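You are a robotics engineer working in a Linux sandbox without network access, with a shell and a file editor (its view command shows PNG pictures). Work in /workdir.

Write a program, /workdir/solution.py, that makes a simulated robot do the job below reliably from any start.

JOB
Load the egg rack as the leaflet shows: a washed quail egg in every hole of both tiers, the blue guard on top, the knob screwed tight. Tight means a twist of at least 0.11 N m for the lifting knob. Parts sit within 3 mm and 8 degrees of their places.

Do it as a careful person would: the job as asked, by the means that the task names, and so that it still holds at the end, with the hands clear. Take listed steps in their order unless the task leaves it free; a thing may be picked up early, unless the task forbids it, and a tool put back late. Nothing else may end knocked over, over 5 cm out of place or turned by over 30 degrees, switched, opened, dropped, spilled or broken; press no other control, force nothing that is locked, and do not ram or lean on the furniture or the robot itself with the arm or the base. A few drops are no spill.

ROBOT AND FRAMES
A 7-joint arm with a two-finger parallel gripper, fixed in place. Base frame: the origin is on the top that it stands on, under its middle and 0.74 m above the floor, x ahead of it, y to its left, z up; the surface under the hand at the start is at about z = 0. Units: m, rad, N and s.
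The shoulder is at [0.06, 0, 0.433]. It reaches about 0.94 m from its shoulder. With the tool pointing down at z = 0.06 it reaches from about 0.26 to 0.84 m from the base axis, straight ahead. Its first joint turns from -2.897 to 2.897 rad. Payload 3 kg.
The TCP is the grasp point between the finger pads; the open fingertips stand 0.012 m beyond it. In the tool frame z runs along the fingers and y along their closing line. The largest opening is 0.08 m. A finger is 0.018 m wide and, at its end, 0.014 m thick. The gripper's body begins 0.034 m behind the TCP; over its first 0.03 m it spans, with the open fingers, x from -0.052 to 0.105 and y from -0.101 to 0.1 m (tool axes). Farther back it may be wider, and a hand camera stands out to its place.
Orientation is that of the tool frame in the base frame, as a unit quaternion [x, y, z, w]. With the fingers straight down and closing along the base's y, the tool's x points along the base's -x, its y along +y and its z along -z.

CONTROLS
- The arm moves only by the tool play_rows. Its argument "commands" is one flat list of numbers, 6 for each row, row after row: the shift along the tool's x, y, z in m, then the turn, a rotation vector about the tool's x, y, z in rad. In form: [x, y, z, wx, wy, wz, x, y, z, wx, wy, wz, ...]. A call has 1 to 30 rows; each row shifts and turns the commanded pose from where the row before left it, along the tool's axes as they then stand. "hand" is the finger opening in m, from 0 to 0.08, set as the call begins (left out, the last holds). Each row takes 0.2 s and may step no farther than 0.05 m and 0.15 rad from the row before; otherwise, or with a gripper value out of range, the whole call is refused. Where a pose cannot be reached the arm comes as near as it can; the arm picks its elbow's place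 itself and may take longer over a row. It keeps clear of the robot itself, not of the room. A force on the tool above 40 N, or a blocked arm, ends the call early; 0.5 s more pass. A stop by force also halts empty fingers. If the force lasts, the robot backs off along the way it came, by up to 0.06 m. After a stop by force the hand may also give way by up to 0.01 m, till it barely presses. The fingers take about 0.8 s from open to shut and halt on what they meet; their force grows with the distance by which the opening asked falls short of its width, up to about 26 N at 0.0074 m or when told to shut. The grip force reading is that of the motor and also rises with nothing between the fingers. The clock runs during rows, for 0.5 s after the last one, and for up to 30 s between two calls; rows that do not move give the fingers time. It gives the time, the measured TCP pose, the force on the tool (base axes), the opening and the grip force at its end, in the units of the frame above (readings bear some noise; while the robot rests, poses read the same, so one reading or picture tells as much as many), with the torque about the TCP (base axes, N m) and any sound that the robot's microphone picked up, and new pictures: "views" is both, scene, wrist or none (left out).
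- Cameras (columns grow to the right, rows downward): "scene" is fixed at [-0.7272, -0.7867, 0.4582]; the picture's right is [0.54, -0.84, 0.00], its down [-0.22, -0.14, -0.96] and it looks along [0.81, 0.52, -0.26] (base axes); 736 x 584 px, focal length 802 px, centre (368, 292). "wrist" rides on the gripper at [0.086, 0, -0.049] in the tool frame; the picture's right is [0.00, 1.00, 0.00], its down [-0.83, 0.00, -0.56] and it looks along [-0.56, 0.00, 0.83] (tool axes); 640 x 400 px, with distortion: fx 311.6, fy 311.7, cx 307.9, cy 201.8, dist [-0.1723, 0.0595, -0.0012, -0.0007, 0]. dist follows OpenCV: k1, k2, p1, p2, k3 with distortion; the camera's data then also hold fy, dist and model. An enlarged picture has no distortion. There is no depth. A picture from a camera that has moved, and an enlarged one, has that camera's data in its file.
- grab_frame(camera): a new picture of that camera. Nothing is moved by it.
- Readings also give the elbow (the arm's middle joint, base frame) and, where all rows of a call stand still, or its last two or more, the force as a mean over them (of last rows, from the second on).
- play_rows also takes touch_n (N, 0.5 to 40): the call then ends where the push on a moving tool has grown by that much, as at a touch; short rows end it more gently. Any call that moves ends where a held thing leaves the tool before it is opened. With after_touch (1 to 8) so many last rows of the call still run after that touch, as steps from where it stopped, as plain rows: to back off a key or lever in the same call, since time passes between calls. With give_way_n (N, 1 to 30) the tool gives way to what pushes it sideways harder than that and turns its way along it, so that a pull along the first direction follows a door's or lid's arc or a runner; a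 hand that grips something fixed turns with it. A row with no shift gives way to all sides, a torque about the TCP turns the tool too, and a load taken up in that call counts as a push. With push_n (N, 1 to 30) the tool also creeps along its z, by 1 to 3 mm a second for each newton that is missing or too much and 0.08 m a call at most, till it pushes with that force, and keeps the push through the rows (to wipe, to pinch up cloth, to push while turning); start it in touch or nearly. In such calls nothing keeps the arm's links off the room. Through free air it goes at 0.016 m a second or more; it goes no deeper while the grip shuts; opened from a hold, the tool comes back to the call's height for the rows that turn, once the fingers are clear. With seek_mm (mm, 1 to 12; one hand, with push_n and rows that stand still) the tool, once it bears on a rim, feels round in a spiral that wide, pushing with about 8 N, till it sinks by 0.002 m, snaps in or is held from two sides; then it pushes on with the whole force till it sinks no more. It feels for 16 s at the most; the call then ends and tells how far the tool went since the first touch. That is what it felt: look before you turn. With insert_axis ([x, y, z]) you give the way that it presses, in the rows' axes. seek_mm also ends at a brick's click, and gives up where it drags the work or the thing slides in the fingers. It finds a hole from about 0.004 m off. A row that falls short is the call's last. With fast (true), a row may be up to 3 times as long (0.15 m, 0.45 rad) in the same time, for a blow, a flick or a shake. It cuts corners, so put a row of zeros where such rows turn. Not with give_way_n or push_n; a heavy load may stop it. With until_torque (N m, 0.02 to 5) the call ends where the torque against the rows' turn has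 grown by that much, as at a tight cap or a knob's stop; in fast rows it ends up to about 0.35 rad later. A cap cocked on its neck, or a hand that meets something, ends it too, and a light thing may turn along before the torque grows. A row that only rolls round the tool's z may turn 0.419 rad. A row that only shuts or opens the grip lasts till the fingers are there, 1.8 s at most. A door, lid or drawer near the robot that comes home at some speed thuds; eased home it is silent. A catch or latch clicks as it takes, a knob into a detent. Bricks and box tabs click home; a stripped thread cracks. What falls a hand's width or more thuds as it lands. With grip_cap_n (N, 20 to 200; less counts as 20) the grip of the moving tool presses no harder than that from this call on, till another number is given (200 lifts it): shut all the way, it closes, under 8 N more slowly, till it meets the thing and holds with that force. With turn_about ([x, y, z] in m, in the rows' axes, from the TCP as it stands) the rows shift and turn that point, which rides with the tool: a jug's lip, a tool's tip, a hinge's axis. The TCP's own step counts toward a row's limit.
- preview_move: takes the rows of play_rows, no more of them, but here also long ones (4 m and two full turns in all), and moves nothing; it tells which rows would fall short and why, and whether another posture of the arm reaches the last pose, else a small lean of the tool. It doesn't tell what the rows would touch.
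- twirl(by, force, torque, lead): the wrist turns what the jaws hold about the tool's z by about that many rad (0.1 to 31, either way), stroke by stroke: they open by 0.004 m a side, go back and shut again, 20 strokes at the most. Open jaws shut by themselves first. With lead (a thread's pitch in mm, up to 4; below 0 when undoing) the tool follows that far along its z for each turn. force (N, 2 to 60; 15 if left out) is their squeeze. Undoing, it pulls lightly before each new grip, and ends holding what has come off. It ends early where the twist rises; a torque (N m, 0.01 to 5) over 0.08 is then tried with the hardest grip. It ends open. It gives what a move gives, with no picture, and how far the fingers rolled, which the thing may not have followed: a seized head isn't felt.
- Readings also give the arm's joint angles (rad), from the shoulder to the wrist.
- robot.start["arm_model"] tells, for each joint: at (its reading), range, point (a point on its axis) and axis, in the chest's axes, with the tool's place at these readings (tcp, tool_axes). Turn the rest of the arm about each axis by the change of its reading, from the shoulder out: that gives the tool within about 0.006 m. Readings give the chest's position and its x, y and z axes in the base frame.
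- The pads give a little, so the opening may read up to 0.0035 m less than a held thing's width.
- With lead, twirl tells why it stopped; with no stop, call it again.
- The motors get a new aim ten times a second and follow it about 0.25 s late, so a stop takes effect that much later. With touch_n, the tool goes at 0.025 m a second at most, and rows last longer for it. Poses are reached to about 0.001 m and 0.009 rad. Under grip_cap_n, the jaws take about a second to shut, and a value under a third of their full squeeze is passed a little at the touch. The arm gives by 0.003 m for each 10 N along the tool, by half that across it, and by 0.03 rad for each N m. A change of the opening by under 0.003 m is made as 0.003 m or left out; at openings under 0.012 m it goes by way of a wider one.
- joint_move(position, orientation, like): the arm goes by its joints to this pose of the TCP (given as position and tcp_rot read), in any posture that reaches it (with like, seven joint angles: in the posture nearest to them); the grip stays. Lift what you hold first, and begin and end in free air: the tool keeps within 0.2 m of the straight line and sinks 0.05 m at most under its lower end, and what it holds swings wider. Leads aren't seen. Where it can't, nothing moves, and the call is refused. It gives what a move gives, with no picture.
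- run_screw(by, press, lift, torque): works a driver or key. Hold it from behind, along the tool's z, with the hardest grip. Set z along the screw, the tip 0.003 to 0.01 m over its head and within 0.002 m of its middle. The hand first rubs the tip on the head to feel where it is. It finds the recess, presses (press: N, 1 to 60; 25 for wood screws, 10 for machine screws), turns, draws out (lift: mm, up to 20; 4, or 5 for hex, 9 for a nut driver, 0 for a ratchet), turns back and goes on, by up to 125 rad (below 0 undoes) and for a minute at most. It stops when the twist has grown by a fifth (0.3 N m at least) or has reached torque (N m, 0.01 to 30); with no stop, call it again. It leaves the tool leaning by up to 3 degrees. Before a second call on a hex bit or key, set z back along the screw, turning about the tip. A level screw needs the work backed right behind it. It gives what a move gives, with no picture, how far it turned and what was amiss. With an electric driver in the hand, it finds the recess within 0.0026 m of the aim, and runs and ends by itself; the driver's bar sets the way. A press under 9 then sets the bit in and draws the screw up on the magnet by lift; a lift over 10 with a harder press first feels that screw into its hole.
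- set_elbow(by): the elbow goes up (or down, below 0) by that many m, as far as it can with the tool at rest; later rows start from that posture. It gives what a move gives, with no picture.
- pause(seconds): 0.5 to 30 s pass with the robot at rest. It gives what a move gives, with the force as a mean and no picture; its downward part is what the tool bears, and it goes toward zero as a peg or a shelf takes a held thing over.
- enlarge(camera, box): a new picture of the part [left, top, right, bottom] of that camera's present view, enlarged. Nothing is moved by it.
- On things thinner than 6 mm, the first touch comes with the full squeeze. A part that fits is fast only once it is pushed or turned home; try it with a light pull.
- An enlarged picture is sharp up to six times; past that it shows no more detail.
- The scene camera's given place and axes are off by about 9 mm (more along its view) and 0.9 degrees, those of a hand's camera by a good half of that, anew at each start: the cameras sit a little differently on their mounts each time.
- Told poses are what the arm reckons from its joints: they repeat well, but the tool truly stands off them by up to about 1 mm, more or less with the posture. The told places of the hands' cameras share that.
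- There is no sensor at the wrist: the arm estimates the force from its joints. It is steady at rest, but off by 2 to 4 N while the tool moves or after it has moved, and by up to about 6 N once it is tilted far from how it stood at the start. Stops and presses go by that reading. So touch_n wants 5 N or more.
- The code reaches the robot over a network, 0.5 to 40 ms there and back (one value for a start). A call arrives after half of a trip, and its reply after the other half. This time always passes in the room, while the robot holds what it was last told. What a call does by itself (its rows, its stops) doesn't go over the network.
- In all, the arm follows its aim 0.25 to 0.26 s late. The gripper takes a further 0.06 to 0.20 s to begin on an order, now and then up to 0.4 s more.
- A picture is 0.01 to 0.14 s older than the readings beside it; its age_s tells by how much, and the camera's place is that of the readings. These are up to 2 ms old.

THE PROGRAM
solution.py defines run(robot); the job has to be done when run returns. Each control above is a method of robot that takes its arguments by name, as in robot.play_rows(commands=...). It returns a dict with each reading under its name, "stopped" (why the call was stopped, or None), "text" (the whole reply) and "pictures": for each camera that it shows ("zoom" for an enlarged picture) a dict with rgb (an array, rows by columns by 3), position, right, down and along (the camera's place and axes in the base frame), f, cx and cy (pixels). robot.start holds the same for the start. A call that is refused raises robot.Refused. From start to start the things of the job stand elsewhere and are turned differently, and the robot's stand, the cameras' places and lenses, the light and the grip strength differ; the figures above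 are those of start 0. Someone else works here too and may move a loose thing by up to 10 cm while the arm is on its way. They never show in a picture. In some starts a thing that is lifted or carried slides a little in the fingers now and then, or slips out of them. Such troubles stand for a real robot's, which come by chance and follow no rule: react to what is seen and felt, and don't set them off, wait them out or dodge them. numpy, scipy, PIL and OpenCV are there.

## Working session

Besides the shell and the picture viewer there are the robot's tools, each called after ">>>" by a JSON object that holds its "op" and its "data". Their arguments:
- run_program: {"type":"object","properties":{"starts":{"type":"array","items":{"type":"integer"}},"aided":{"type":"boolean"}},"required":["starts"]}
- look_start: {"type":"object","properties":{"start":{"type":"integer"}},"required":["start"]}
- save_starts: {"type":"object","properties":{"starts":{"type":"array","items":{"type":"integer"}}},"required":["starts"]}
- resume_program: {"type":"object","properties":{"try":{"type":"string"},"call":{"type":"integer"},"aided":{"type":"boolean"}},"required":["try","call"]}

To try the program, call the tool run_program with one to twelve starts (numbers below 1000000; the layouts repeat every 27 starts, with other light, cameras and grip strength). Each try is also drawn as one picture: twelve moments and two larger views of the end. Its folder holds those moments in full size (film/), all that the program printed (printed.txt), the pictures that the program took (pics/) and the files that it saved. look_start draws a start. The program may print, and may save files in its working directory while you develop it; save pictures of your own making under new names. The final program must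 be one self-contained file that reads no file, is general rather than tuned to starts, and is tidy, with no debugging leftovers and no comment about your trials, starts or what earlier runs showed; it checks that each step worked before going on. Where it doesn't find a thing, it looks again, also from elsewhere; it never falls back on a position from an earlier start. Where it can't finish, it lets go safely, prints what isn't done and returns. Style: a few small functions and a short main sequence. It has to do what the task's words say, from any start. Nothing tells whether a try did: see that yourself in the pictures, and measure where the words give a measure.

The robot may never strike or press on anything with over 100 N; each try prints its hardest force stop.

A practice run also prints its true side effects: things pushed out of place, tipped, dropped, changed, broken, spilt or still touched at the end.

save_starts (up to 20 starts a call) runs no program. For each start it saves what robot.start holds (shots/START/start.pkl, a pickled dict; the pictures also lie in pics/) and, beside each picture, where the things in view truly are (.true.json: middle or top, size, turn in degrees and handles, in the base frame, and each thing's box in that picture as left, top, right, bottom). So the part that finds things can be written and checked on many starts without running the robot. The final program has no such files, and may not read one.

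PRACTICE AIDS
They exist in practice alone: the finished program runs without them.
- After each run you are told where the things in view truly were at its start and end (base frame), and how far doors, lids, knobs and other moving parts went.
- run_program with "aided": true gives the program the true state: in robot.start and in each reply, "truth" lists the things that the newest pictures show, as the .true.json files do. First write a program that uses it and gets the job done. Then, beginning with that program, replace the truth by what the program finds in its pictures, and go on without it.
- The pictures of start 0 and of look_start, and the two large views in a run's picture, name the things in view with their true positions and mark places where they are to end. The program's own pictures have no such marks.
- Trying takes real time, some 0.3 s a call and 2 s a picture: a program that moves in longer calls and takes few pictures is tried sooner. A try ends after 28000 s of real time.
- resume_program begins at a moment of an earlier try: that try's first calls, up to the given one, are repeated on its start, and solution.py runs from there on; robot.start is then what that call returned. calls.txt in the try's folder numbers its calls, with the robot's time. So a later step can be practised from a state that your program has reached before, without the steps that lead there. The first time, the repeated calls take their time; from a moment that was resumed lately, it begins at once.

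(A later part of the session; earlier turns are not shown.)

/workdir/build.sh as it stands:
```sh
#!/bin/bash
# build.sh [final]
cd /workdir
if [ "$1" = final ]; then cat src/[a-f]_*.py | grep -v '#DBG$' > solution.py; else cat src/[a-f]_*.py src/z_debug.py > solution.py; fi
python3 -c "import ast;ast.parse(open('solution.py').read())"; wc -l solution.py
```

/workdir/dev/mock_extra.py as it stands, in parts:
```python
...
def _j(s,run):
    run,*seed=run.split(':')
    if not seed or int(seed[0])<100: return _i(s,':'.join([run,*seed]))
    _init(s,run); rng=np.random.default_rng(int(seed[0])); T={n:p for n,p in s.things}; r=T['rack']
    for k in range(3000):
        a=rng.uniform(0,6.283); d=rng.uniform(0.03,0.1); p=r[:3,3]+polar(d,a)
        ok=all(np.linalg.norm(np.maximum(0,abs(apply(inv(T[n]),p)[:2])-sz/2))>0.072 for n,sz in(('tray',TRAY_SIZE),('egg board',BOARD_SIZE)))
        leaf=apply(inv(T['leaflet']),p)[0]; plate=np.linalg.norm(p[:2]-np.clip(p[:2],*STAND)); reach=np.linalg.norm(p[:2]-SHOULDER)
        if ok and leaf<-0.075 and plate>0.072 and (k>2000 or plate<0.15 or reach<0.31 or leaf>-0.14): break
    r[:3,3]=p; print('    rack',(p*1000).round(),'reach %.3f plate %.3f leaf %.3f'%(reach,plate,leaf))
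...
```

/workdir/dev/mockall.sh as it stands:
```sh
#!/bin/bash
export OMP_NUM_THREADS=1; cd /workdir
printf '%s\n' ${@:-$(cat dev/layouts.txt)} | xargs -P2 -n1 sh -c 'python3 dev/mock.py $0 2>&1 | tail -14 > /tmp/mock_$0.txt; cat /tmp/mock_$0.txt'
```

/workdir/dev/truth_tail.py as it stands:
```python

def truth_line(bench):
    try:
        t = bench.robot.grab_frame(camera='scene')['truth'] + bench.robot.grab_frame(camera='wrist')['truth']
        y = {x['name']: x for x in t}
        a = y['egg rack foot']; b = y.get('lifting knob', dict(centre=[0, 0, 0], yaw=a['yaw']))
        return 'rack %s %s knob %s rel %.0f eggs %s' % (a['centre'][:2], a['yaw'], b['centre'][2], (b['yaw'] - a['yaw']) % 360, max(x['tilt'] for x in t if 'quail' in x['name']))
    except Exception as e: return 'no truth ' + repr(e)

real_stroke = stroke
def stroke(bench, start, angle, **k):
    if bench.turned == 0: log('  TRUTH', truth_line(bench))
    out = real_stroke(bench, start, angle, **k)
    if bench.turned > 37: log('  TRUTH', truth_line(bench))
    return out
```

```bash
cd /workdir && sed -i 's/    if not seed or int(seed\[0\])<100: return _i/    if not seed or int(seed[0])<100: return _i/; s/(k>2000 or plate<0.15 or reach<0.31 or leaf>-0.14)/(k>2000 or plate<0.15 or reach<0.31 or (leaf>-0.14 and int(seed[0])<200))/' dev/mock_extra.py && time dev/mockall.sh $(n=200; for r in $(cat dev/layouts27.txt); do n=$((n+1)); echo $r:$n; done) > /tmp/m102.txt; grep -c 'is tight' /tmp/m102.txt; grep -v 'route\|is tight' /tmp/m102.txt | cut -c1-60 | awk '/calls/{print;next}{printf "%s",$0}' | sed 's/  */ /g; s/ y0.0 t0.0//' | cut -c1-200
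```

```text
27
 rack [355. -78. 0.] reach 0.305 plate 0.208 leaf -0.17073_start324:201 calls 674 33s t0.8/45 e1.6/20 e1.3/20 e1.5/
 rack [262. 99. 0.] reach 0.225 plate 0.115 leaf -0.25 room (261.9 99.1 0.0) [73.61 42.50 0.00] 0.44 073_start325:202 calls 692 36s t0.8/45 e1.7/20 e1.6/20 e1.3/
 rack [473. 360. 0.] reach 0.548 plate 0.361 leaf -0.13073_start327:204 calls 676 28s t0.9/45 e1.0/10 e0.9/10 e0.9/
 rack [299. 122. 0.] reach 0.268 plate 0.152 leaf -0.22 room (298.8 121.9 0.0) [30.31 17.50 0.00] 0.18073_start326:203 calls 703 33s t0.8/45 e1.9/10 e1.6/20 e1.3/
 rack [301. -60. 0.] reach 0.248 plate 0.154 leaf -0.27 room (301.1 -60.2 0.0) [54.16 -9.55 0.00] 0.16073_start328:205 calls 697 35s t0.8/45 e1.6/20 e1.3/20 e1.5/
 rack [ 295. -117. 0.] reach 0.262 plate 0.148 leaf -0 room (294.5 -116.7 0.0) [38.97 -22.50 0.00] 0.073_start329:206 calls 701 34s t0.8/45 e1.7/20 e1.2/20 e1.6/
 rack [309. 89. 0.] reach 0.264 plate 0.162 leaf -0.21 room (308.6 88.9 0.0) [42.29 15.39 0.00] 0.28 073_start330:207 calls 698 35s t0.8/45 e1.7/20 e1.6/20 e1.1/
 rack [355. 76. 0.] reach 0.305 plate 0.208 leaf -0.13067_start304:208 calls 676 35s t1.0/45 e1.8/20 e1.5/20 e1.2/
 rack [307. -24. 0.] reach 0.248 plate 0.160 leaf -0.28 room (306.5 -24.2 0.0) [64.01 -11.29 0.00] 0.1067_start306:210 calls 711 31s t0.8/45 e1.6/20 e1.3/20 e1.3/
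 rack [315. -83. 0.] reach 0.268 plate 0.168 leaf -0.20 room (315.0 -83.3 0.0) [28.93 -34.47 0.00] 0.2067_start305:209 calls 699 34s t0.8/45 e1.7/10 e1.2/20 e1.6/
 rack [310. 120. 0.] reach 0.277 plate 0.163 leaf -0.21 room (309.6 120.1 0.0) [30.31 17.50 0.00] 0.21067_start307:211 calls 690 33s t0.8/45 e1.6/10 e1.5/20 e1.2/
 rack [253. -86. 0.] reach 0.212 plate 0.106 leaf -0.27 room (253.3 -86.4 0.0) [89.27 -32.49 0.00] 0.3067_start308:212 calls 697 34s t0.8/45 e1.7/10 e1.2/20 e1.6/
 rack [537. 27. 0.] reach 0.478 plate 0.390 leaf -0.16051_start121:214 calls 658 25s t0.8/45 e1.1/10 e1.0/10 e0.9/
 rack [204. 321. 0.] reach 0.352 plate 0.129 leaf -0.32 room (203.6 320.9 0.0) [26.81 22.50 0.00] 0.05059_start228:213 calls 695 27s t0.8/45 e1.5/20 e1.1/10 e1.0/
 rack [330. 98. 0.] reach 0.288 plate 0.183 leaf -0.16 room (330.5 98.3 0.0) [32.89 11.97 0.00] 0.66 021_start41:215 calls 691 32s t0.9/45 e1.5/10 e1.4/20 e1.1/1
 rack [278. -83. 0.] reach 0.233 plate 0.131 leaf -0.26 room (277.8 -82.9 0.0) [64.95 -37.50 0.00] 0.1022_start42:216 calls 693 34s t0.8/45 e1.7/10 e1.2/20 e1.6/2
 rack [362. 23. 0.] reach 0.303 plate 0.215 leaf -0.14 room (361.6 23.3 0.0) [19.15 16.07 0.00] 0.27 041_start98:218 calls 695 32s t1.0/45 e1.5/20 e1.4/20 e1.2/2
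 rack [254. -54. 0.] reach 0.201 plate 0.107 leaf -0.30 room (253.6 -54.2 0.0) [90.93 -52.50 0.00] 0.1072_start313:217 calls 710 35s t0.8/45 e1.6/20 e1.2/20 e1.6/
 rack [248. 301. 0.] reach 0.355 plate 0.140 leaf -0.26 room (248.3 301.4 0.0) [24.62 4.34 0.00] 0.05 041_start100:220 calls 693 29s t0.7/45 e1.6/10 e1.1/10 e1.1/
 rack [301. 185. 0.] reach 0.304 plate 0.154 leaf -0.22 room (301.0 184.6 0.0) [24.62 4.34 0.00] 0.07 073_start315:219 calls 706 31s t0.8/45 e1.5/10 e1.0/10 e1.5/
 rack [228. 317. 0.] reach 0.359 plate 0.138 leaf -0.27 room (228.2 317.1 0.0) [21.65 12.50 0.00] 0.05059_start210:222 calls 701 28s t0.7/45 e1.4/20 e1.1/10 e1.0/
 rack [262. 143. 0.] reach 0.248 plate 0.115 leaf -0.26 room (262.0 143.0 0.0) [64.01 11.29 0.00] 0.30041_start101:221 calls 691 31s t0.8/45 e1.7/20 e1.1/10 e1.7/
 rack [535. -21. 0.] reach 0.476 plate 0.388 leaf -0.13041_start104:224 calls 678 34s t0.9/45 e1.3/20 e1.3/20 e1.3/
 rack [324. 34. 0.] reach 0.266 plate 0.177 leaf -0.17 room (324.1 34.3 0.0) [34.47 6.08 0.00] 1.04 [041_start103:223 calls 717 35s t1.1/45 e1.7/20 e1.6/20 e1.3/
 rack [251. 188. 0.] reach 0.268 plate 0.104 leaf -0.25 room (251.3 188.3 0.0) [42.29 15.39 0.00] 0.20073_start321:225 calls 707 31s t0.8/45 e1.7/20 e1.2/20 e1.8/
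 rack [341. 113. 0.] reach 0.302 plate 0.194 leaf -0.14 room (340.6 112.6 0.0) [6.08 34.47 0.00] 0.35 073_start322:226 calls 696 33s t0.9/45 e1.5/20 e1.6/20 e1.0/
 rack [317. 131. 0.] reach 0.289 plate 0.170 leaf -0.20 room (317.2 130.8 0.0) [30.31 17.50 0.00] 0.25073_start323:227 calls 693 33s t0.8/45 e1.4/10 e1.4/20 e1.0/
real	7m36.565s
user	14m25.053s
sys	0m4.998s
```

```bash
cd /workdir && cp -r src src_035 && ./build.sh && cat dev/truth_tail.py >> solution.py
```

```text
1797 solution.py
```

>>> {"op": "run_program", "data": {"starts": [321,331,332,333,334,335,336,337,338,339,340,341], "aided": true}}

```text
start 321: the program ran to its end; ended at 1038 s after 767 calls; force stops 0; side effects: none; picture: runs/074_start321/film.png
truly, at the start (base frame, m): egg rack foot middle [0.302, 0.218, 0.067], turned 96.0 degrees; egg tier middle [0.246, 0.03, 0.027], turned -87.0 degrees; washed quail egg middle [0.214, 0.528, 0.03], turned -90.0 degrees; washed quail egg middle [0.214, 0.476, 0.03], turned 0.0 degrees; washed quail egg middle [0.214, 0.424, 0.03], turned 90.0 degrees; washed quail egg middle [0.214, 0.372, 0.03], turned 180.0 degrees; washed quail egg middle [0.266, 0.528, 0.03], turned -90.0 degrees; washed quail egg middle [0.266, 0.476, 0.03], turned 0.0 degrees; egg tier middle [0.255, -0.13, 0.027], turned -87.0 degrees; washed quail egg middle [0.266, 0.424, 0.03], turned 90.0 degrees; washed quail egg middle [0.266, 0.372, 0.03], turned 180.0 degrees; washed quail egg middle [0.318, 0.528, 0.03], turned -90.0 degrees; washed quail egg middle [0.318, 0.476, 0.03], turned 0.0 degrees; washed quail egg middle [0.318, 0.424, 0.03], turned 90.0 degrees; washed quail egg middle [0.318, 0.372, 0.03], turned 180.0 degrees; blue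 egg guard middle [0.381, 0.037, 0.018], turned -87.0 degrees
truly, at the end (base frame, m): egg rack foot middle [0.302, 0.218, 0.067], turned 97.0 degrees; egg tier middle [0.302, 0.218, 0.089], turned -84.0 degrees; washed quail egg middle [0.264, 0.192, 0.085], turned 160.0 degrees; washed quail egg middle [0.297, 0.264, 0.035], turned -44.0 degrees; washed quail egg middle [0.306, 0.173, 0.085], turned 80.0 degrees; egg tier middle [0.302, 0.218, 0.041], turned -84.0 degrees; washed quail egg middle [0.339, 0.246, 0.036], turned 21.0 degrees; washed quail egg middle [0.26, 0.237, 0.035], turned -134.0 degrees; washed quail egg middle [0.297, 0.264, 0.084], turned -51.0 degrees; washed quail egg middle [0.344, 0.199, 0.085], turned 20.0 degrees; washed quail egg middle [0.26, 0.237, 0.084], turned -177.0 degrees; washed quail egg middle [0.339, 0.245, 0.084], turned 129.0 degrees; blue egg guard middle [0.302, 0.218, 0.114], turned -24.0 degrees; lifting knob middle [0.302, 0.218, 0.137], turned -65.0 degrees; egg rack leaflet middle [0.603, 0.197, 0.133], turned -85.0 degrees; green egg board middle [0.27, 0.451, 0.016], turned -90.0 degrees
The rack is loaded and its knob is tight.
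mounted 17 real 978 s, cpu 109 s

start 331: the program ran to its end; ended at 1105 s after 810 calls; force stops 0; side effects: none; picture: runs/074_start331/film.png
truly, at the start (base frame, m): egg rack foot middle [0.347, 0.12, 0.067], turned -80.0 degrees; egg tier middle [0.254, -0.07, 0.027], turned -92.0 degrees; washed quail egg middle [0.214, 0.428, 0.03], turned -90.0 degrees; washed quail egg middle [0.214, 0.376, 0.03], turned 0.0 degrees; washed quail egg middle [0.214, 0.324, 0.03], turned 90.0 degrees; washed quail egg middle [0.214, 0.272, 0.03], turned 180.0 degrees; washed quail egg middle [0.266, 0.428, 0.03], turned -90.0 degrees; washed quail egg middle [0.266, 0.376, 0.03], turned 0.0 degrees; egg tier middle [0.248, -0.23, 0.027], turned -92.0 degrees; washed quail egg middle [0.266, 0.324, 0.03], turned 90.0 degrees; washed quail egg middle [0.266, 0.272, 0.03], turned 180.0 degrees; washed quail egg middle [0.318, 0.428, 0.03], turned -90.0 degrees; washed quail egg middle [0.318, 0.376, 0.03], turned 0.0 degrees; washed quail egg middle [0.318, 0.324, 0.03], turned 90.0 degrees; washed quail egg middle [0.318, 0.272, 0.03], turned 180.0 degrees; orange spacer middle [0.411, -0.281, 0.018], turned 116.0 degrees
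truly, at the end (base frame, m): egg rack foot middle [0.346, 0.121, 0.067], turned -81.0 degrees; egg tier middle [0.346, 0.121, 0.089], turned -21.0 degrees; washed quail egg middle [0.303, 0.137, 0.035], turned 74.0 degrees; washed quail egg middle [0.353, 0.076, 0.084], turned 62.0 degrees; egg tier middle [0.346, 0.121, 0.041], turned 39.0 degrees; washed quail egg middle [0.339, 0.166, 0.036], turned 101.0 degrees; washed quail egg middle [0.31, 0.092, 0.084], turned -169.0 degrees; washed quail egg middle [0.389, 0.104, 0.085], turned -109.0 degrees; washed quail egg middle [0.339, 0.167, 0.084], turned 10.0 degrees; washed quail egg middle [0.382, 0.15, 0.084], turned 106.0 degrees; washed quail egg middle [0.303, 0.138, 0.084], turned -121.0 degrees; blue egg guard middle [0.346, 0.121, 0.114], turned -22.0 degrees; lifting knob middle [0.346, 0.121, 0.137], turned -36.0 degrees; egg rack leaflet middle [0.589, 0.14, 0.133], turned -90.0 degrees; green egg board middle [0.269, 0.351, 0.016], turned -91.0 degrees
The rack is loaded and its knob is tight.
mounted 17 real 1055 s, cpu 111 s

start 332: the program ran to its end; ended at 1074 s after 798 calls; force stops 0; side effects: none; picture: runs/074_start332/film.png
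truly, at the start (base frame, m): egg rack foot middle [0.327, -0.157, 0.067], turned 135.0 degrees; egg tier middle [0.131, -0.214, 0.027], turned -141.0 degrees; washed quail egg middle [0.458, 0.152, 0.03], turned -136.0 degrees; washed quail egg middle [0.421, 0.116, 0.03], turned -46.0 degrees; washed quail egg middle [0.383, 0.08, 0.03], turned 44.0 degrees; washed quail egg middle [0.345, 0.044, 0.03], turned 134.0 degrees; washed quail egg middle [0.494, 0.115, 0.03], turned -136.0 degrees; washed quail egg middle [0.457, 0.079, 0.03], turned -46.0 degrees; egg tier middle [0.007, -0.315, 0.027], turned -141.0 degrees; washed quail egg middle [0.419, 0.043, 0.03], turned 44.0 degrees; washed quail egg middle [0.382, 0.007, 0.03], turned 134.0 degrees; washed quail egg middle [0.53, 0.078, 0.03], turned -136.0 degrees; washed quail egg middle [0.493, 0.041, 0.03], turned -46.0 degrees; washed quail egg middle [0.455, 0.006, 0.03], turned 44.0 degrees; washed quail egg middle [0.418, -0.031, 0.03], turned 134.0 degrees; orange spacer middle [0.116, -0.414, 0.018], turned 19.0 degrees
truly, at the end (base frame, m): egg rack foot middle [0.327, -0.157, 0.067], turned 135.0 degrees; egg tier middle [0.327, -0.157, 0.089], turned -46.0 degrees; washed quail egg middle [0.338, -0.112, 0.035], turned -93.0 degrees; washed quail egg middle [0.282, -0.168, 0.085], turned 22.0 degrees; washed quail egg middle [0.294, -0.125, 0.036], turned 135.0 degrees; egg tier middle [0.327, -0.157, 0.041], turned -44.0 degrees; washed quail egg middle [0.371, -0.144, 0.036], turned 15.0 degrees; washed quail egg middle [0.295, -0.124, 0.085], turned -43.0 degrees; washed quail egg middle [0.314, -0.201, 0.084], turned -147.0 degrees; washed quail egg middle [0.371, -0.146, 0.085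], turned -36.0 degrees; washed quail egg middle [0.339, -0.112, 0.084], turned 86.0 degrees; washed quail egg middle [0.359, -0.19, 0.084], turned -105.0 degrees; blue egg guard middle [0.326, -0.157, 0.114], turned -105.0 degrees; lifting knob middle [0.327, -0.157, 0.137], turned 53.0 degrees; egg rack leaflet middle [0.553, -0.274, 0.133], turned -137.0 degrees; green egg board middle [0.441, 0.059, 0.016], turned -136.0 degrees
The rack is loaded and its knob is tight.
mounted 17 real 1009 s, cpu 105 s

start 333: the program ran to its end; ended at 1070 s after 805 calls; force stops 0; side effects: none; picture: runs/074_start333/film.png
truly, at the start (base frame, m): egg rack foot middle [0.376, -0.063, 0.067], turned -135.0 degrees; egg tier middle [0.213, -0.148, 0.027], turned -138.0 degrees; washed quail egg middle [0.527, 0.225, 0.03], turned -136.0 degrees; washed quail egg middle [0.49, 0.189, 0.03], turned -46.0 degrees; washed quail egg middle [0.453, 0.153, 0.03], turned 44.0 degrees; washed quail egg middle [0.416, 0.117, 0.03], turned 134.0 degrees; washed quail egg middle [0.564, 0.188, 0.03], turned -136.0 degrees; washed quail egg middle [0.526, 0.152, 0.03], turned -46.0 degrees; egg tier middle [0.094, -0.255, 0.027], turned -138.0 degrees; washed quail egg middle [0.489, 0.116, 0.03], turned 44.0 degrees; washed quail egg middle [0.452, 0.08, 0.03], turned 134.0 degrees; washed quail egg middle [0.6, 0.151, 0.03], turned -136.0 degrees; washed quail egg middle [0.563, 0.115, 0.03], turned -46.0 degrees; washed quail egg middle [0.526, 0.079, 0.03], turned 44.0 degrees; washed quail egg middle [0.488, 0.042, 0.03], turned 134.0 degrees; orange spacer middle [0.233, -0.306, 0.018], turned -82.0 degrees
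truly, at the end (base frame, m): egg rack foot middle [0.375, -0.063, 0.067], turned -134.0 degrees; egg tier middle [0.376, -0.063, 0.089], turned -134.0 degrees; washed quail egg middle [0.331, -0.051, 0.084], turned 87.0 degrees; washed quail egg middle [0.407, -0.03, 0.035], turned -80.0 degrees; washed quail egg middle [0.33, -0.052, 0.036], turned 148.0 degrees; washed quail egg middle [0.343, -0.096, 0.084], turned 167.0 degrees; egg tier middle [0.375, -0.063, 0.041], turned -74.0 degrees; washed quail egg middle [0.363, -0.019, 0.035], turned -174.0 degrees; washed quail egg middle [0.407, -0.03, 0.085], turned -133.0 degrees; washed quail egg middle [0.42, -0.074, 0.084], turned -54.0 degrees; washed quail egg middle [0.363, -0.019, 0.084], turned 130.0 degrees; washed quail egg middle [0.388, -0.107, 0.084], turned 128.0 degrees; blue egg guard middle [0.376, -0.063, 0.114], turned -135.0 degrees; lifting knob middle [0.375, -0.063, 0.137], turned 61.0 degrees; egg rack leaflet middle [0.67, -0.188, 0.133], turned -131.0 degrees; green egg board middle [0.51, 0.13, 0.016], turned -136.0 degrees
The rack is loaded and its knob is tight.
mounted 17 real 1012 s, cpu 108 s

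start 334: the program ran to its end; ended at 917 s after 668 calls; force stops 0; side effects: none; picture: runs/074_start334/film.png
truly, at the start (base frame, m): egg rack foot middle [0.385, 0.13, 0.067], turned 22.0 degrees; egg tier middle [0.228, -0.074, 0.027], turned -94.0 degrees; washed quail egg middle [0.214, 0.428, 0.03], turned -90.0 degrees; washed quail egg middle [0.214, 0.376, 0.03], turned 0.0 degrees; washed quail egg middle [0.214, 0.324, 0.03], turned 90.0 degrees; washed quail egg middle [0.214, 0.272, 0.03], turned 180.0 degrees; washed quail egg middle [0.266, 0.428, 0.03], turned -90.0 degrees; washed quail egg middle [0.266, 0.376, 0.03], turned 0.0 degrees; egg tier middle [0.217, -0.234, 0.027], turned -94.0 degrees; washed quail egg middle [0.266, 0.324, 0.03], turned 90.0 degrees; washed quail egg middle [0.266, 0.272, 0.03], turned 180.0 degrees; washed quail egg middle [0.318, 0.428, 0.03], turned -90.0 degrees; washed quail egg middle [0.318, 0.376, 0.03], turned 0.0 degrees; washed quail egg middle [0.318, 0.324, 0.03], turned 90.0 degrees; washed quail egg middle [0.318, 0.272, 0.03], turned 180.0 degrees; orange spacer middle [0.404, -0.219, 0.018], turned 19.0 degrees
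truly, at the end (base frame, m): egg rack foot middle [0.384, 0.13, 0.067], turned 23.0 degrees; egg tier middle [0.385, 0.13, 0.089], turned 21.0 degrees; washed quail egg middle [0.378, 0.084, 0.035], turned 145.0 degrees; washed quail egg middle [0.378, 0.084, 0.085], turned 51.0 degrees; washed quail egg middle [0.342, 0.113, 0.035], turned 16.0 degrees; washed quail egg middle [0.421, 0.101, 0.035], turned -31.0 degrees; egg tier middle [0.384, 0.13, 0.041], turned 22.0 degrees; washed quail egg middle [0.342, 0.113, 0.084], turned -75.0 degrees; washed quail egg middle [0.421, 0.101, 0.084], turned -79.0 degrees; washed quail egg middle [0.349, 0.159, 0.085], turned 93.0 degrees; washed quail egg middle [0.391, 0.176, 0.085], turned 113.0 degrees; washed quail egg middle [0.427, 0.147, 0.085], turned -140.0 degrees; blue egg guard middle [0.385, 0.13, 0.114], turned -37.0 degrees; lifting knob middle [0.384, 0.13, 0.137], turned 127.0 degrees; egg rack leaflet middle [0.619, 0.086, 0.133], turned -86.0 degrees; green egg board middle [0.269, 0.351, 0.016], turned -90.0 degrees
The rack is loaded and its knob is tight.
mounted 17 real 889 s, cpu 90 s

start 335: the program ran to its end; ended at 1053 s after 796 calls; force stops 0; side effects: none; picture: runs/074_start335/film.png
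truly, at the start (base frame, m): egg rack foot middle [0.339, -0.14, 0.067], turned -33.0 degrees; egg tier middle [0.134, -0.2, 0.027], turned -141.0 degrees; washed quail egg middle [0.454, 0.151, 0.03], turned -135.0 degrees; washed quail egg middle [0.417, 0.114, 0.03], turned -45.0 degrees; washed quail egg middle [0.381, 0.078, 0.03], turned 45.0 degrees; washed quail egg middle [0.344, 0.041, 0.03], turned 135.0 degrees; washed quail egg middle [0.491, 0.114, 0.03], turned -135.0 degrees; washed quail egg middle [0.454, 0.078, 0.03], turned -45.0 degrees; egg tier middle [0.01, -0.301, 0.027], turned -141.0 degrees; washed quail egg middle [0.417, 0.041, 0.03], turned 45.0 degrees; washed quail egg middle [0.38, 0.004, 0.03], turned 135.0 degrees; washed quail egg middle [0.527, 0.078, 0.03], turned -135.0 degrees; washed quail egg middle [0.491, 0.041, 0.03], turned -45.0 degrees; washed quail egg middle [0.454, 0.004, 0.03], turned 45.0 degrees; washed quail egg middle [0.417, -0.032, 0.03], turned 135.0 degrees; orange spacer middle [0.125, -0.352, 0.018], turned 159.0 degrees
truly, at the end (base frame, m): egg rack foot middle [0.339, -0.14, 0.067], turned -33.0 degrees; egg tier middle [0.34, -0.14, 0.089], turned -92.0 degrees; washed quail egg middle [0.301, -0.116, 0.085], turned 156.0 degrees; washed quail egg middle [0.298, -0.161, 0.035], turned -74.0 degrees; washed quail egg middle [0.299, -0.162, 0.085], turned 11.0 degrees; washed quail egg middle [0.336, -0.186, 0.036], turned -153.0 degrees; egg tier middle [0.34, -0.141, 0.041], turned -154.0 degrees; washed quail egg middle [0.302, -0.115, 0.035], turned -117.0 degrees; washed quail egg middle [0.38, -0.119, 0.085], turned -116.0 degrees; washed quail egg middle [0.338, -0.186, 0.084], turned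 -9.0 degrees; washed quail egg middle [0.341, -0.094, 0.085], turned 106.0 degrees; washed quail egg middle [0.378, -0.165, 0.084], turned 176.0 degrees; blue egg guard middle [0.339, -0.141, 0.114], turned -33.0 degrees; lifting knob middle [0.339, -0.14, 0.137], turned 171.0 degrees; egg rack leaflet middle [0.528, -0.327, 0.133], turned -134.0 degrees; green egg board middle [0.438, 0.057, 0.016], turned -135.0 degrees
The rack is loaded and its knob is tight.
mounted 17 real 992 s, cpu 104 s

start 336: the program ran to its end; ended at 1147 s after 859 calls; force stops 0; side effects: none; picture: runs/074_start336/film.png
truly, at the start (base frame, m): egg rack foot middle [0.275, 0.331, 0.067], turned -91.0 degrees; egg tier middle [0.238, 0.121, 0.027], turned -85.0 degrees; washed quail egg middle [0.214, 0.628, 0.03], turned -90.0 degrees; washed quail egg middle [0.214, 0.576, 0.03], turned 0.0 degrees; washed quail egg middle [0.214, 0.524, 0.03], turned 90.0 degrees; washed quail egg middle [0.214, 0.472, 0.03], turned 180.0 degrees; washed quail egg middle [0.266, 0.628, 0.03], turned -90.0 degrees; washed quail egg middle [0.266, 0.576, 0.03], turned 0.0 degrees; egg tier middle [0.252, -0.038, 0.027], turned -85.0 degrees; washed quail egg middle [0.266, 0.524, 0.03], turned 90.0 degrees; washed quail egg middle [0.266, 0.472, 0.03], turned 180.0 degrees; washed quail egg middle [0.318, 0.628, 0.03], turned -90.0 degrees; washed quail egg middle [0.318, 0.576, 0.03], turned 0.0 degrees; washed quail egg middle [0.318, 0.524, 0.03], turned 90.0 degrees; washed quail egg middle [0.318, 0.472, 0.03], turned 180.0 degrees; orange spacer middle [0.35, -0.071, 0.018], turned 101.0 degrees
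truly, at the end (base frame, m): egg rack foot middle [0.274, 0.33, 0.067], turned -90.0 degrees; egg tier middle [0.274, 0.33, 0.089], turned -89.0 degrees; washed quail egg middle [0.274, 0.376, 0.036], turned -7.0 degrees; washed quail egg middle [0.275, 0.284, 0.085], turned -24.0 degrees; washed quail egg middle [0.235, 0.306, 0.084], turned 176.0 degrees; egg tier middle [0.274, 0.33, 0.041], turned -30.0 degrees; washed quail egg middle [0.234, 0.353, 0.035], turned -124.0 degrees; washed quail egg middle [0.314, 0.353, 0.084], turned -57.0 degrees; washed quail egg middle [0.274, 0.376, 0.084], turned 39.0 degrees; washed quail egg middle [0.234, 0.352, 0.084], turned 44.0 degrees; washed quail egg middle [0.315, 0.307, 0.084], turned 176.0 degrees; blue egg guard middle [0.274, 0.329, 0.114], turned -31.0 degrees; lifting knob middle [0.274, 0.33, 0.137], turned 23.0 degrees; green egg board middle [0.27, 0.549, 0.016], turned -90.0 degrees; egg rack leaflet middle [0.613, 0.402, 0.133], turned -80.0 degrees
The rack is loaded and its knob is tight.
mounted 17 real 1048 s, cpu 113 s

start 337: the program ran to its end; ended at 1009 s after 755 calls; force stops 0; side effects: none; picture: runs/074_start337/film.png
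truly, at the start (base frame, m): egg rack foot middle [0.518, 0.083, 0.067], turned -146.0 degrees; egg tier middle [0.319, 0.008, 0.027], turned -132.0 degrees; washed quail egg middle [0.666, 0.363, 0.03], turned -135.0 degrees; washed quail egg middle [0.629, 0.326, 0.03], turned -45.0 degrees; washed quail egg middle [0.593, 0.29, 0.03], turned 45.0 degrees; washed quail egg middle [0.556, 0.253, 0.03], turned 135.0 degrees; washed quail egg middle [0.703, 0.326, 0.03], turned -135.0 degrees; washed quail egg middle [0.666, 0.29, 0.03], turned -45.0 degrees; egg tier middle [0.212, -0.111, 0.027], turned -132.0 degrees; washed quail egg middle [0.629, 0.253, 0.03], turned 45.0 degrees; washed quail egg middle [0.593, 0.216, 0.03], turned 135.0 degrees; washed quail egg middle [0.74, 0.29, 0.03], turned -135.0 degrees; washed quail egg middle [0.703, 0.253, 0.03], turned -45.0 degrees; washed quail egg middle [0.666, 0.216, 0.03], turned 45.0 degrees; washed quail egg middle [0.629, 0.18, 0.03], turned 135.0 degrees; orange spacer middle [0.359, -0.204, 0.018], turned -20.0 degrees
truly, at the end (base frame, m): egg rack foot middle [0.517, 0.083, 0.067], turned -144.0 degrees; egg tier middle [0.517, 0.083, 0.041], turned -83.0 degrees; washed quail egg middle [0.523, 0.038, 0.084], turned -46.0 degrees; washed quail egg middle [0.48, 0.057, 0.084], turned 92.0 degrees; washed quail egg middle [0.475, 0.102, 0.036], turned 158.0 degrees; washed quail egg middle [0.48, 0.056, 0.036], turned 39.0 degrees; egg tier middle [0.517, 0.084, 0.089], turned -84.0 degrees; washed quail egg middle [0.522, 0.038, 0.035], turned 91.0 degrees; washed quail egg middle [0.56, 0.065, 0.085], turned 102.0 degrees; washed quail egg middle [0.513, 0.129, 0.085], turned 78.0 degrees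; washed quail egg middle [0.475, 0.102, 0.085], turned -152.0 degrees; washed quail egg middle [0.554, 0.111, 0.084], turned 128.0 degrees; blue egg guard middle [0.517, 0.084, 0.114], turned -84.0 degrees; lifting knob middle [0.517, 0.083, 0.137], turned -122.0 degrees; tier board middle [0.314, -0.095, 0.016], turned -132.0 degrees; egg rack leaflet middle [0.677, -0.217, 0.133], turned -128.0 degrees
The rack is loaded and its knob is tight.
mounted 17 real 931 s, cpu 95 s

start 338: the program ran to its end; ended at 1126 s after 869 calls; force stops 0; side effects: none; picture: runs/074_start338/film.png
truly, at the start (base frame, m): egg rack foot middle [0.37, 0.111, 0.067], turned -7.0 degrees; egg tier middle [0.225, -0.078, 0.027], turned -92.0 degrees; washed quail egg middle [0.214, 0.428, 0.03], turned -90.0 degrees; washed quail egg middle [0.214, 0.376, 0.03], turned 0.0 degrees; washed quail egg middle [0.214, 0.324, 0.03], turned 90.0 degrees; washed quail egg middle [0.214, 0.272, 0.03], turned 180.0 degrees; washed quail egg middle [0.266, 0.428, 0.03], turned -90.0 degrees; washed quail egg middle [0.266, 0.376, 0.03], turned 0.0 degrees; egg tier middle [0.221, -0.238, 0.027], turned -92.0 degrees; washed quail egg middle [0.266, 0.324, 0.03], turned 90.0 degrees; washed quail egg middle [0.266, 0.272, 0.03], turned 180.0 degrees; washed quail egg middle [0.318, 0.428, 0.03], turned -90.0 degrees; washed quail egg middle [0.318, 0.376, 0.03], turned 0.0 degrees; washed quail egg middle [0.318, 0.324, 0.03], turned 90.0 degrees; washed quail egg middle [0.318, 0.272, 0.03], turned 180.0 degrees; orange spacer middle [0.336, -0.192, 0.018], turned -43.0 degrees
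truly, at the end (base frame, m): egg rack foot middle [0.369, 0.111, 0.067], turned -6.0 degrees; egg tier middle [0.369, 0.111, 0.089], turned -123.0 degrees; washed quail egg middle [0.344, 0.072, 0.085], turned 35.0 degrees; washed quail egg middle [0.323, 0.114, 0.035], turned -2.0 degrees; washed quail egg middle [0.35, 0.152, 0.036], turned 23.0 degrees; egg tier middle [0.369, 0.11, 0.041], turned 55.0 degrees; washed quail egg middle [0.396, 0.148, 0.035], turned 48.0 degrees; washed quail egg middle [0.323, 0.113, 0.085], turned -95.0 degrees; washed quail egg middle [0.349, 0.151, 0.085], turned -71.0 degrees; washed quail egg middle [0.39, 0.069, 0.085], turned -54.0 degrees; washed quail egg middle [0.394, 0.149, 0.084], turned 92.0 degrees; washed quail egg middle [0.415, 0.108, 0.085], turned -97.0 degrees; blue egg guard middle [0.369, 0.11, 0.114], turned -66.0 degrees; lifting knob middle [0.369, 0.111, 0.137], turned -17.0 degrees; egg rack leaflet middle [0.593, 0.11, 0.133], turned -91.0 degrees
The rack is loaded and its knob is tight.
mounted 17 real 1086 s, cpu 114 s

start 339: the program ran to its end; ended at 998 s after 727 calls; force stops 0; side effects: none; picture: runs/074_start339/film.png
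truly, at the start (base frame, m): egg rack foot middle [0.316, -0.14, 0.067], turned -122.0 degrees; egg tier middle [0.13, -0.205, 0.027], turned -135.0 degrees; washed quail egg middle [0.454, 0.151, 0.03], turned -135.0 degrees; washed quail egg middle [0.417, 0.114, 0.03], turned -45.0 degrees; washed quail egg middle [0.381, 0.078, 0.03], turned 45.0 degrees; washed quail egg middle [0.344, 0.041, 0.03], turned 135.0 degrees; washed quail egg middle [0.491, 0.114, 0.03], turned -135.0 degrees; washed quail egg middle [0.454, 0.078, 0.03], turned -45.0 degrees; egg tier middle [0.018, -0.319, 0.027], turned -135.0 degrees; washed quail egg middle [0.417, 0.041, 0.03], turned 45.0 degrees; washed quail egg middle [0.38, 0.004, 0.03], turned 135.0 degrees; washed quail egg middle [0.527, 0.078, 0.03], turned -135.0 degrees; washed quail egg middle [0.491, 0.041, 0.03], turned -45.0 degrees; washed quail egg middle [0.454, 0.004, 0.03], turned 45.0 degrees; washed quail egg middle [0.417, -0.033, 0.03], turned 135.0 degrees; orange spacer middle [0.099, -0.486, 0.018], turned -26.0 degrees
truly, at the end (base frame, m): egg rack foot middle [0.339, -0.166, 0.067], turned -121.0 degrees; egg tier middle [0.34, -0.166, 0.089], turned -60.0 degrees; washed quail egg middle [0.363, -0.127, 0.036], turned -151.0 degrees; washed quail egg middle [0.293, -0.167, 0.084], turned 161.0 degrees; washed quail egg middle [0.317, -0.206, 0.084], turned 65.0 degrees; washed quail egg middle [0.361, -0.207, 0.035], turned -157.0 degrees; washed quail egg middle [0.385, -0.167, 0.035], turned -71.0 degrees; egg tier middle [0.339, -0.166, 0.041], turned -61.0 degrees; washed quail egg middle [0.293, -0.165, 0.036], turned -82.0 degrees; washed quail egg middle [0.317, -0.126, 0.036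], turned -150.0 degrees; washed quail egg middle [0.316, -0.127, 0.085], turned -32.0 degrees; washed quail egg middle [0.363, -0.206, 0.085], turned -30.0 degrees; washed quail egg middle [0.363, -0.126, 0.085], turned 49.0 degrees; washed quail egg middle [0.385, -0.166, 0.084], turned -152.0 degrees; blue egg guard middle [0.339, -0.167, 0.114], turned -121.0 degrees; lifting knob middle [0.339, -0.166, 0.137], turned 79.0 degrees
The rack is loaded and its knob is tight.
mounted 17 real 946 s, cpu 96 s

start 340: the program ran to its end; ended at 1108 s after 818 calls; force stops 0; side effects: none; picture: runs/074_start340/film.png
truly, at the start (base frame, m): egg rack foot middle [0.299, -0.135, 0.067], turned -64.0 degrees; egg tier middle [0.11, -0.22, 0.027], turned -130.0 degrees; washed quail egg middle [0.466, 0.162, 0.03], turned -136.0 degrees; washed quail egg middle [0.429, 0.126, 0.03], turned -46.0 degrees; washed quail egg middle [0.392, 0.089, 0.03], turned 44.0 degrees; washed quail egg middle [0.354, 0.053, 0.03], turned 134.0 degrees; washed quail egg middle [0.502, 0.125, 0.03], turned -136.0 degrees; washed quail egg middle [0.465, 0.088, 0.03], turned -46.0 degrees; egg tier middle [0.006, -0.342, 0.027], turned -130.0 degrees; washed quail egg middle [0.428, 0.052, 0.03], turned 44.0 degrees; washed quail egg middle [0.391, 0.016, 0.03], turned 134.0 degrees; washed quail egg middle [0.539, 0.087, 0.03], turned -136.0 degrees; washed quail egg middle [0.501, 0.051, 0.03], turned -46.0 degrees; washed quail egg middle [0.464, 0.015, 0.03], turned 44.0 degrees; washed quail egg middle [0.427, -0.021, 0.03], turned 134.0 degrees; orange spacer middle [0.099, -0.398, 0.018], turned -3.0 degrees
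truly, at the end (base frame, m): egg rack foot middle [0.329, -0.152, 0.067], turned -60.0 degrees; egg tier middle [0.328, -0.152, 0.089], turned -59.0 degrees; washed quail egg middle [0.374, -0.155, 0.036], turned 171.0 degrees; washed quail egg middle [0.306, -0.193, 0.084], turned -156.0 degrees; washed quail egg middle [0.353, -0.114, 0.035], turned -118.0 degrees; washed quail egg middle [0.282, -0.153, 0.084], turned 115.0 degrees; egg tier middle [0.328, -0.152, 0.041], turned -63.0 degrees; washed quail egg middle [0.282, -0.15, 0.035], turned 158.0 degrees; washed quail egg middle [0.307, -0.112, 0.036], turned -151.0 degrees; washed quail egg middle [0.352, -0.192, 0.084], turned -109.0 degrees; washed quail egg middle [0.304, -0.113, 0.084], turned 67.0 degrees; washed quail egg middle [0.35, -0.112, 0.084], turned 71.0 degrees; washed quail egg middle [0.374, -0.151, 0.084], turned 65.0 degrees; blue egg guard middle [0.328, -0.152, 0.114], turned -61.0 degrees; lifting knob middle [0.329, -0.152, 0.137], turned -37.0 degrees; egg rack leaflet middle [0.572, -0.297, 0.133], turned -129.0 degrees
The rack is loaded and its knob is tight.
mounted 17 real 1030 s, cpu 106 s

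start 341: the program ran to its end; ended at 1188 s after 886 calls; force stops 0; side effects: none; picture: runs/074_start341/film.png
truly, at the start (base frame, m): egg rack foot middle [0.371, 0.075, 0.067], turned -72.0 degrees; egg tier middle [0.244, -0.125, 0.027], turned -92.0 degrees; washed quail egg middle [0.214, 0.378, 0.03], turned -90.0 degrees; washed quail egg middle [0.214, 0.326, 0.03], turned 0.0 degrees; washed quail egg middle [0.214, 0.274, 0.03], turned 90.0 degrees; washed quail egg middle [0.214, 0.222, 0.03], turned 180.0 degrees; washed quail egg middle [0.266, 0.378, 0.03], turned -90.0 degrees; washed quail egg middle [0.266, 0.326, 0.03], turned 0.0 degrees; egg tier middle [0.239, -0.285, 0.027], turned -92.0 degrees; washed quail egg middle [0.266, 0.274, 0.03], turned 90.0 degrees; washed quail egg middle [0.266, 0.222, 0.03], turned 180.0 degrees; washed quail egg middle [0.318, 0.378, 0.03], turned -90.0 degrees; washed quail egg middle [0.318, 0.326, 0.03], turned 0.0 degrees; washed quail egg middle [0.318, 0.274, 0.03], turned 90.0 degrees; washed quail egg middle [0.318, 0.222, 0.03], turned 180.0 degrees; orange spacer middle [0.38, -0.251, 0.018], turned -92.0 degrees
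truly, at the end (base frame, m): egg rack foot middle [0.372, 0.075, 0.067], turned -71.0 degrees; egg tier middle [0.371, 0.075, 0.089], turned -12.0 degrees; washed quail egg middle [0.386, 0.032, 0.084], turned -17.0 degrees; washed quail egg middle [0.416, 0.066, 0.085], turned 178.0 degrees; washed quail egg middle [0.327, 0.085, 0.035], turned -8.0 degrees; washed quail egg middle [0.358, 0.119, 0.036], turned 27.0 degrees; egg tier middle [0.372, 0.075, 0.041], turned -132.0 degrees; washed quail egg middle [0.326, 0.085, 0.084], turned 158.0 degrees; washed quail egg middle [0.341, 0.041, 0.085], turned 59.0 degrees; washed quail egg middle [0.402, 0.109, 0.035], turned -138.0 degrees; washed quail egg middle [0.357, 0.119, 0.084], turned 111.0 degrees; washed quail egg middle [0.402, 0.109, 0.084], turned -159.0 degrees; blue egg guard middle [0.372, 0.076, 0.114], turned -12.0 degrees; lifting knob middle [0.372, 0.075, 0.137], turned -67.0 degrees; egg rack leaflet middle [0.618, 0.116, 0.133], turned -98.0 degrees
The rack is loaded and its knob is tight.
mounted 17 real 1108 s, cpu 123 s
```

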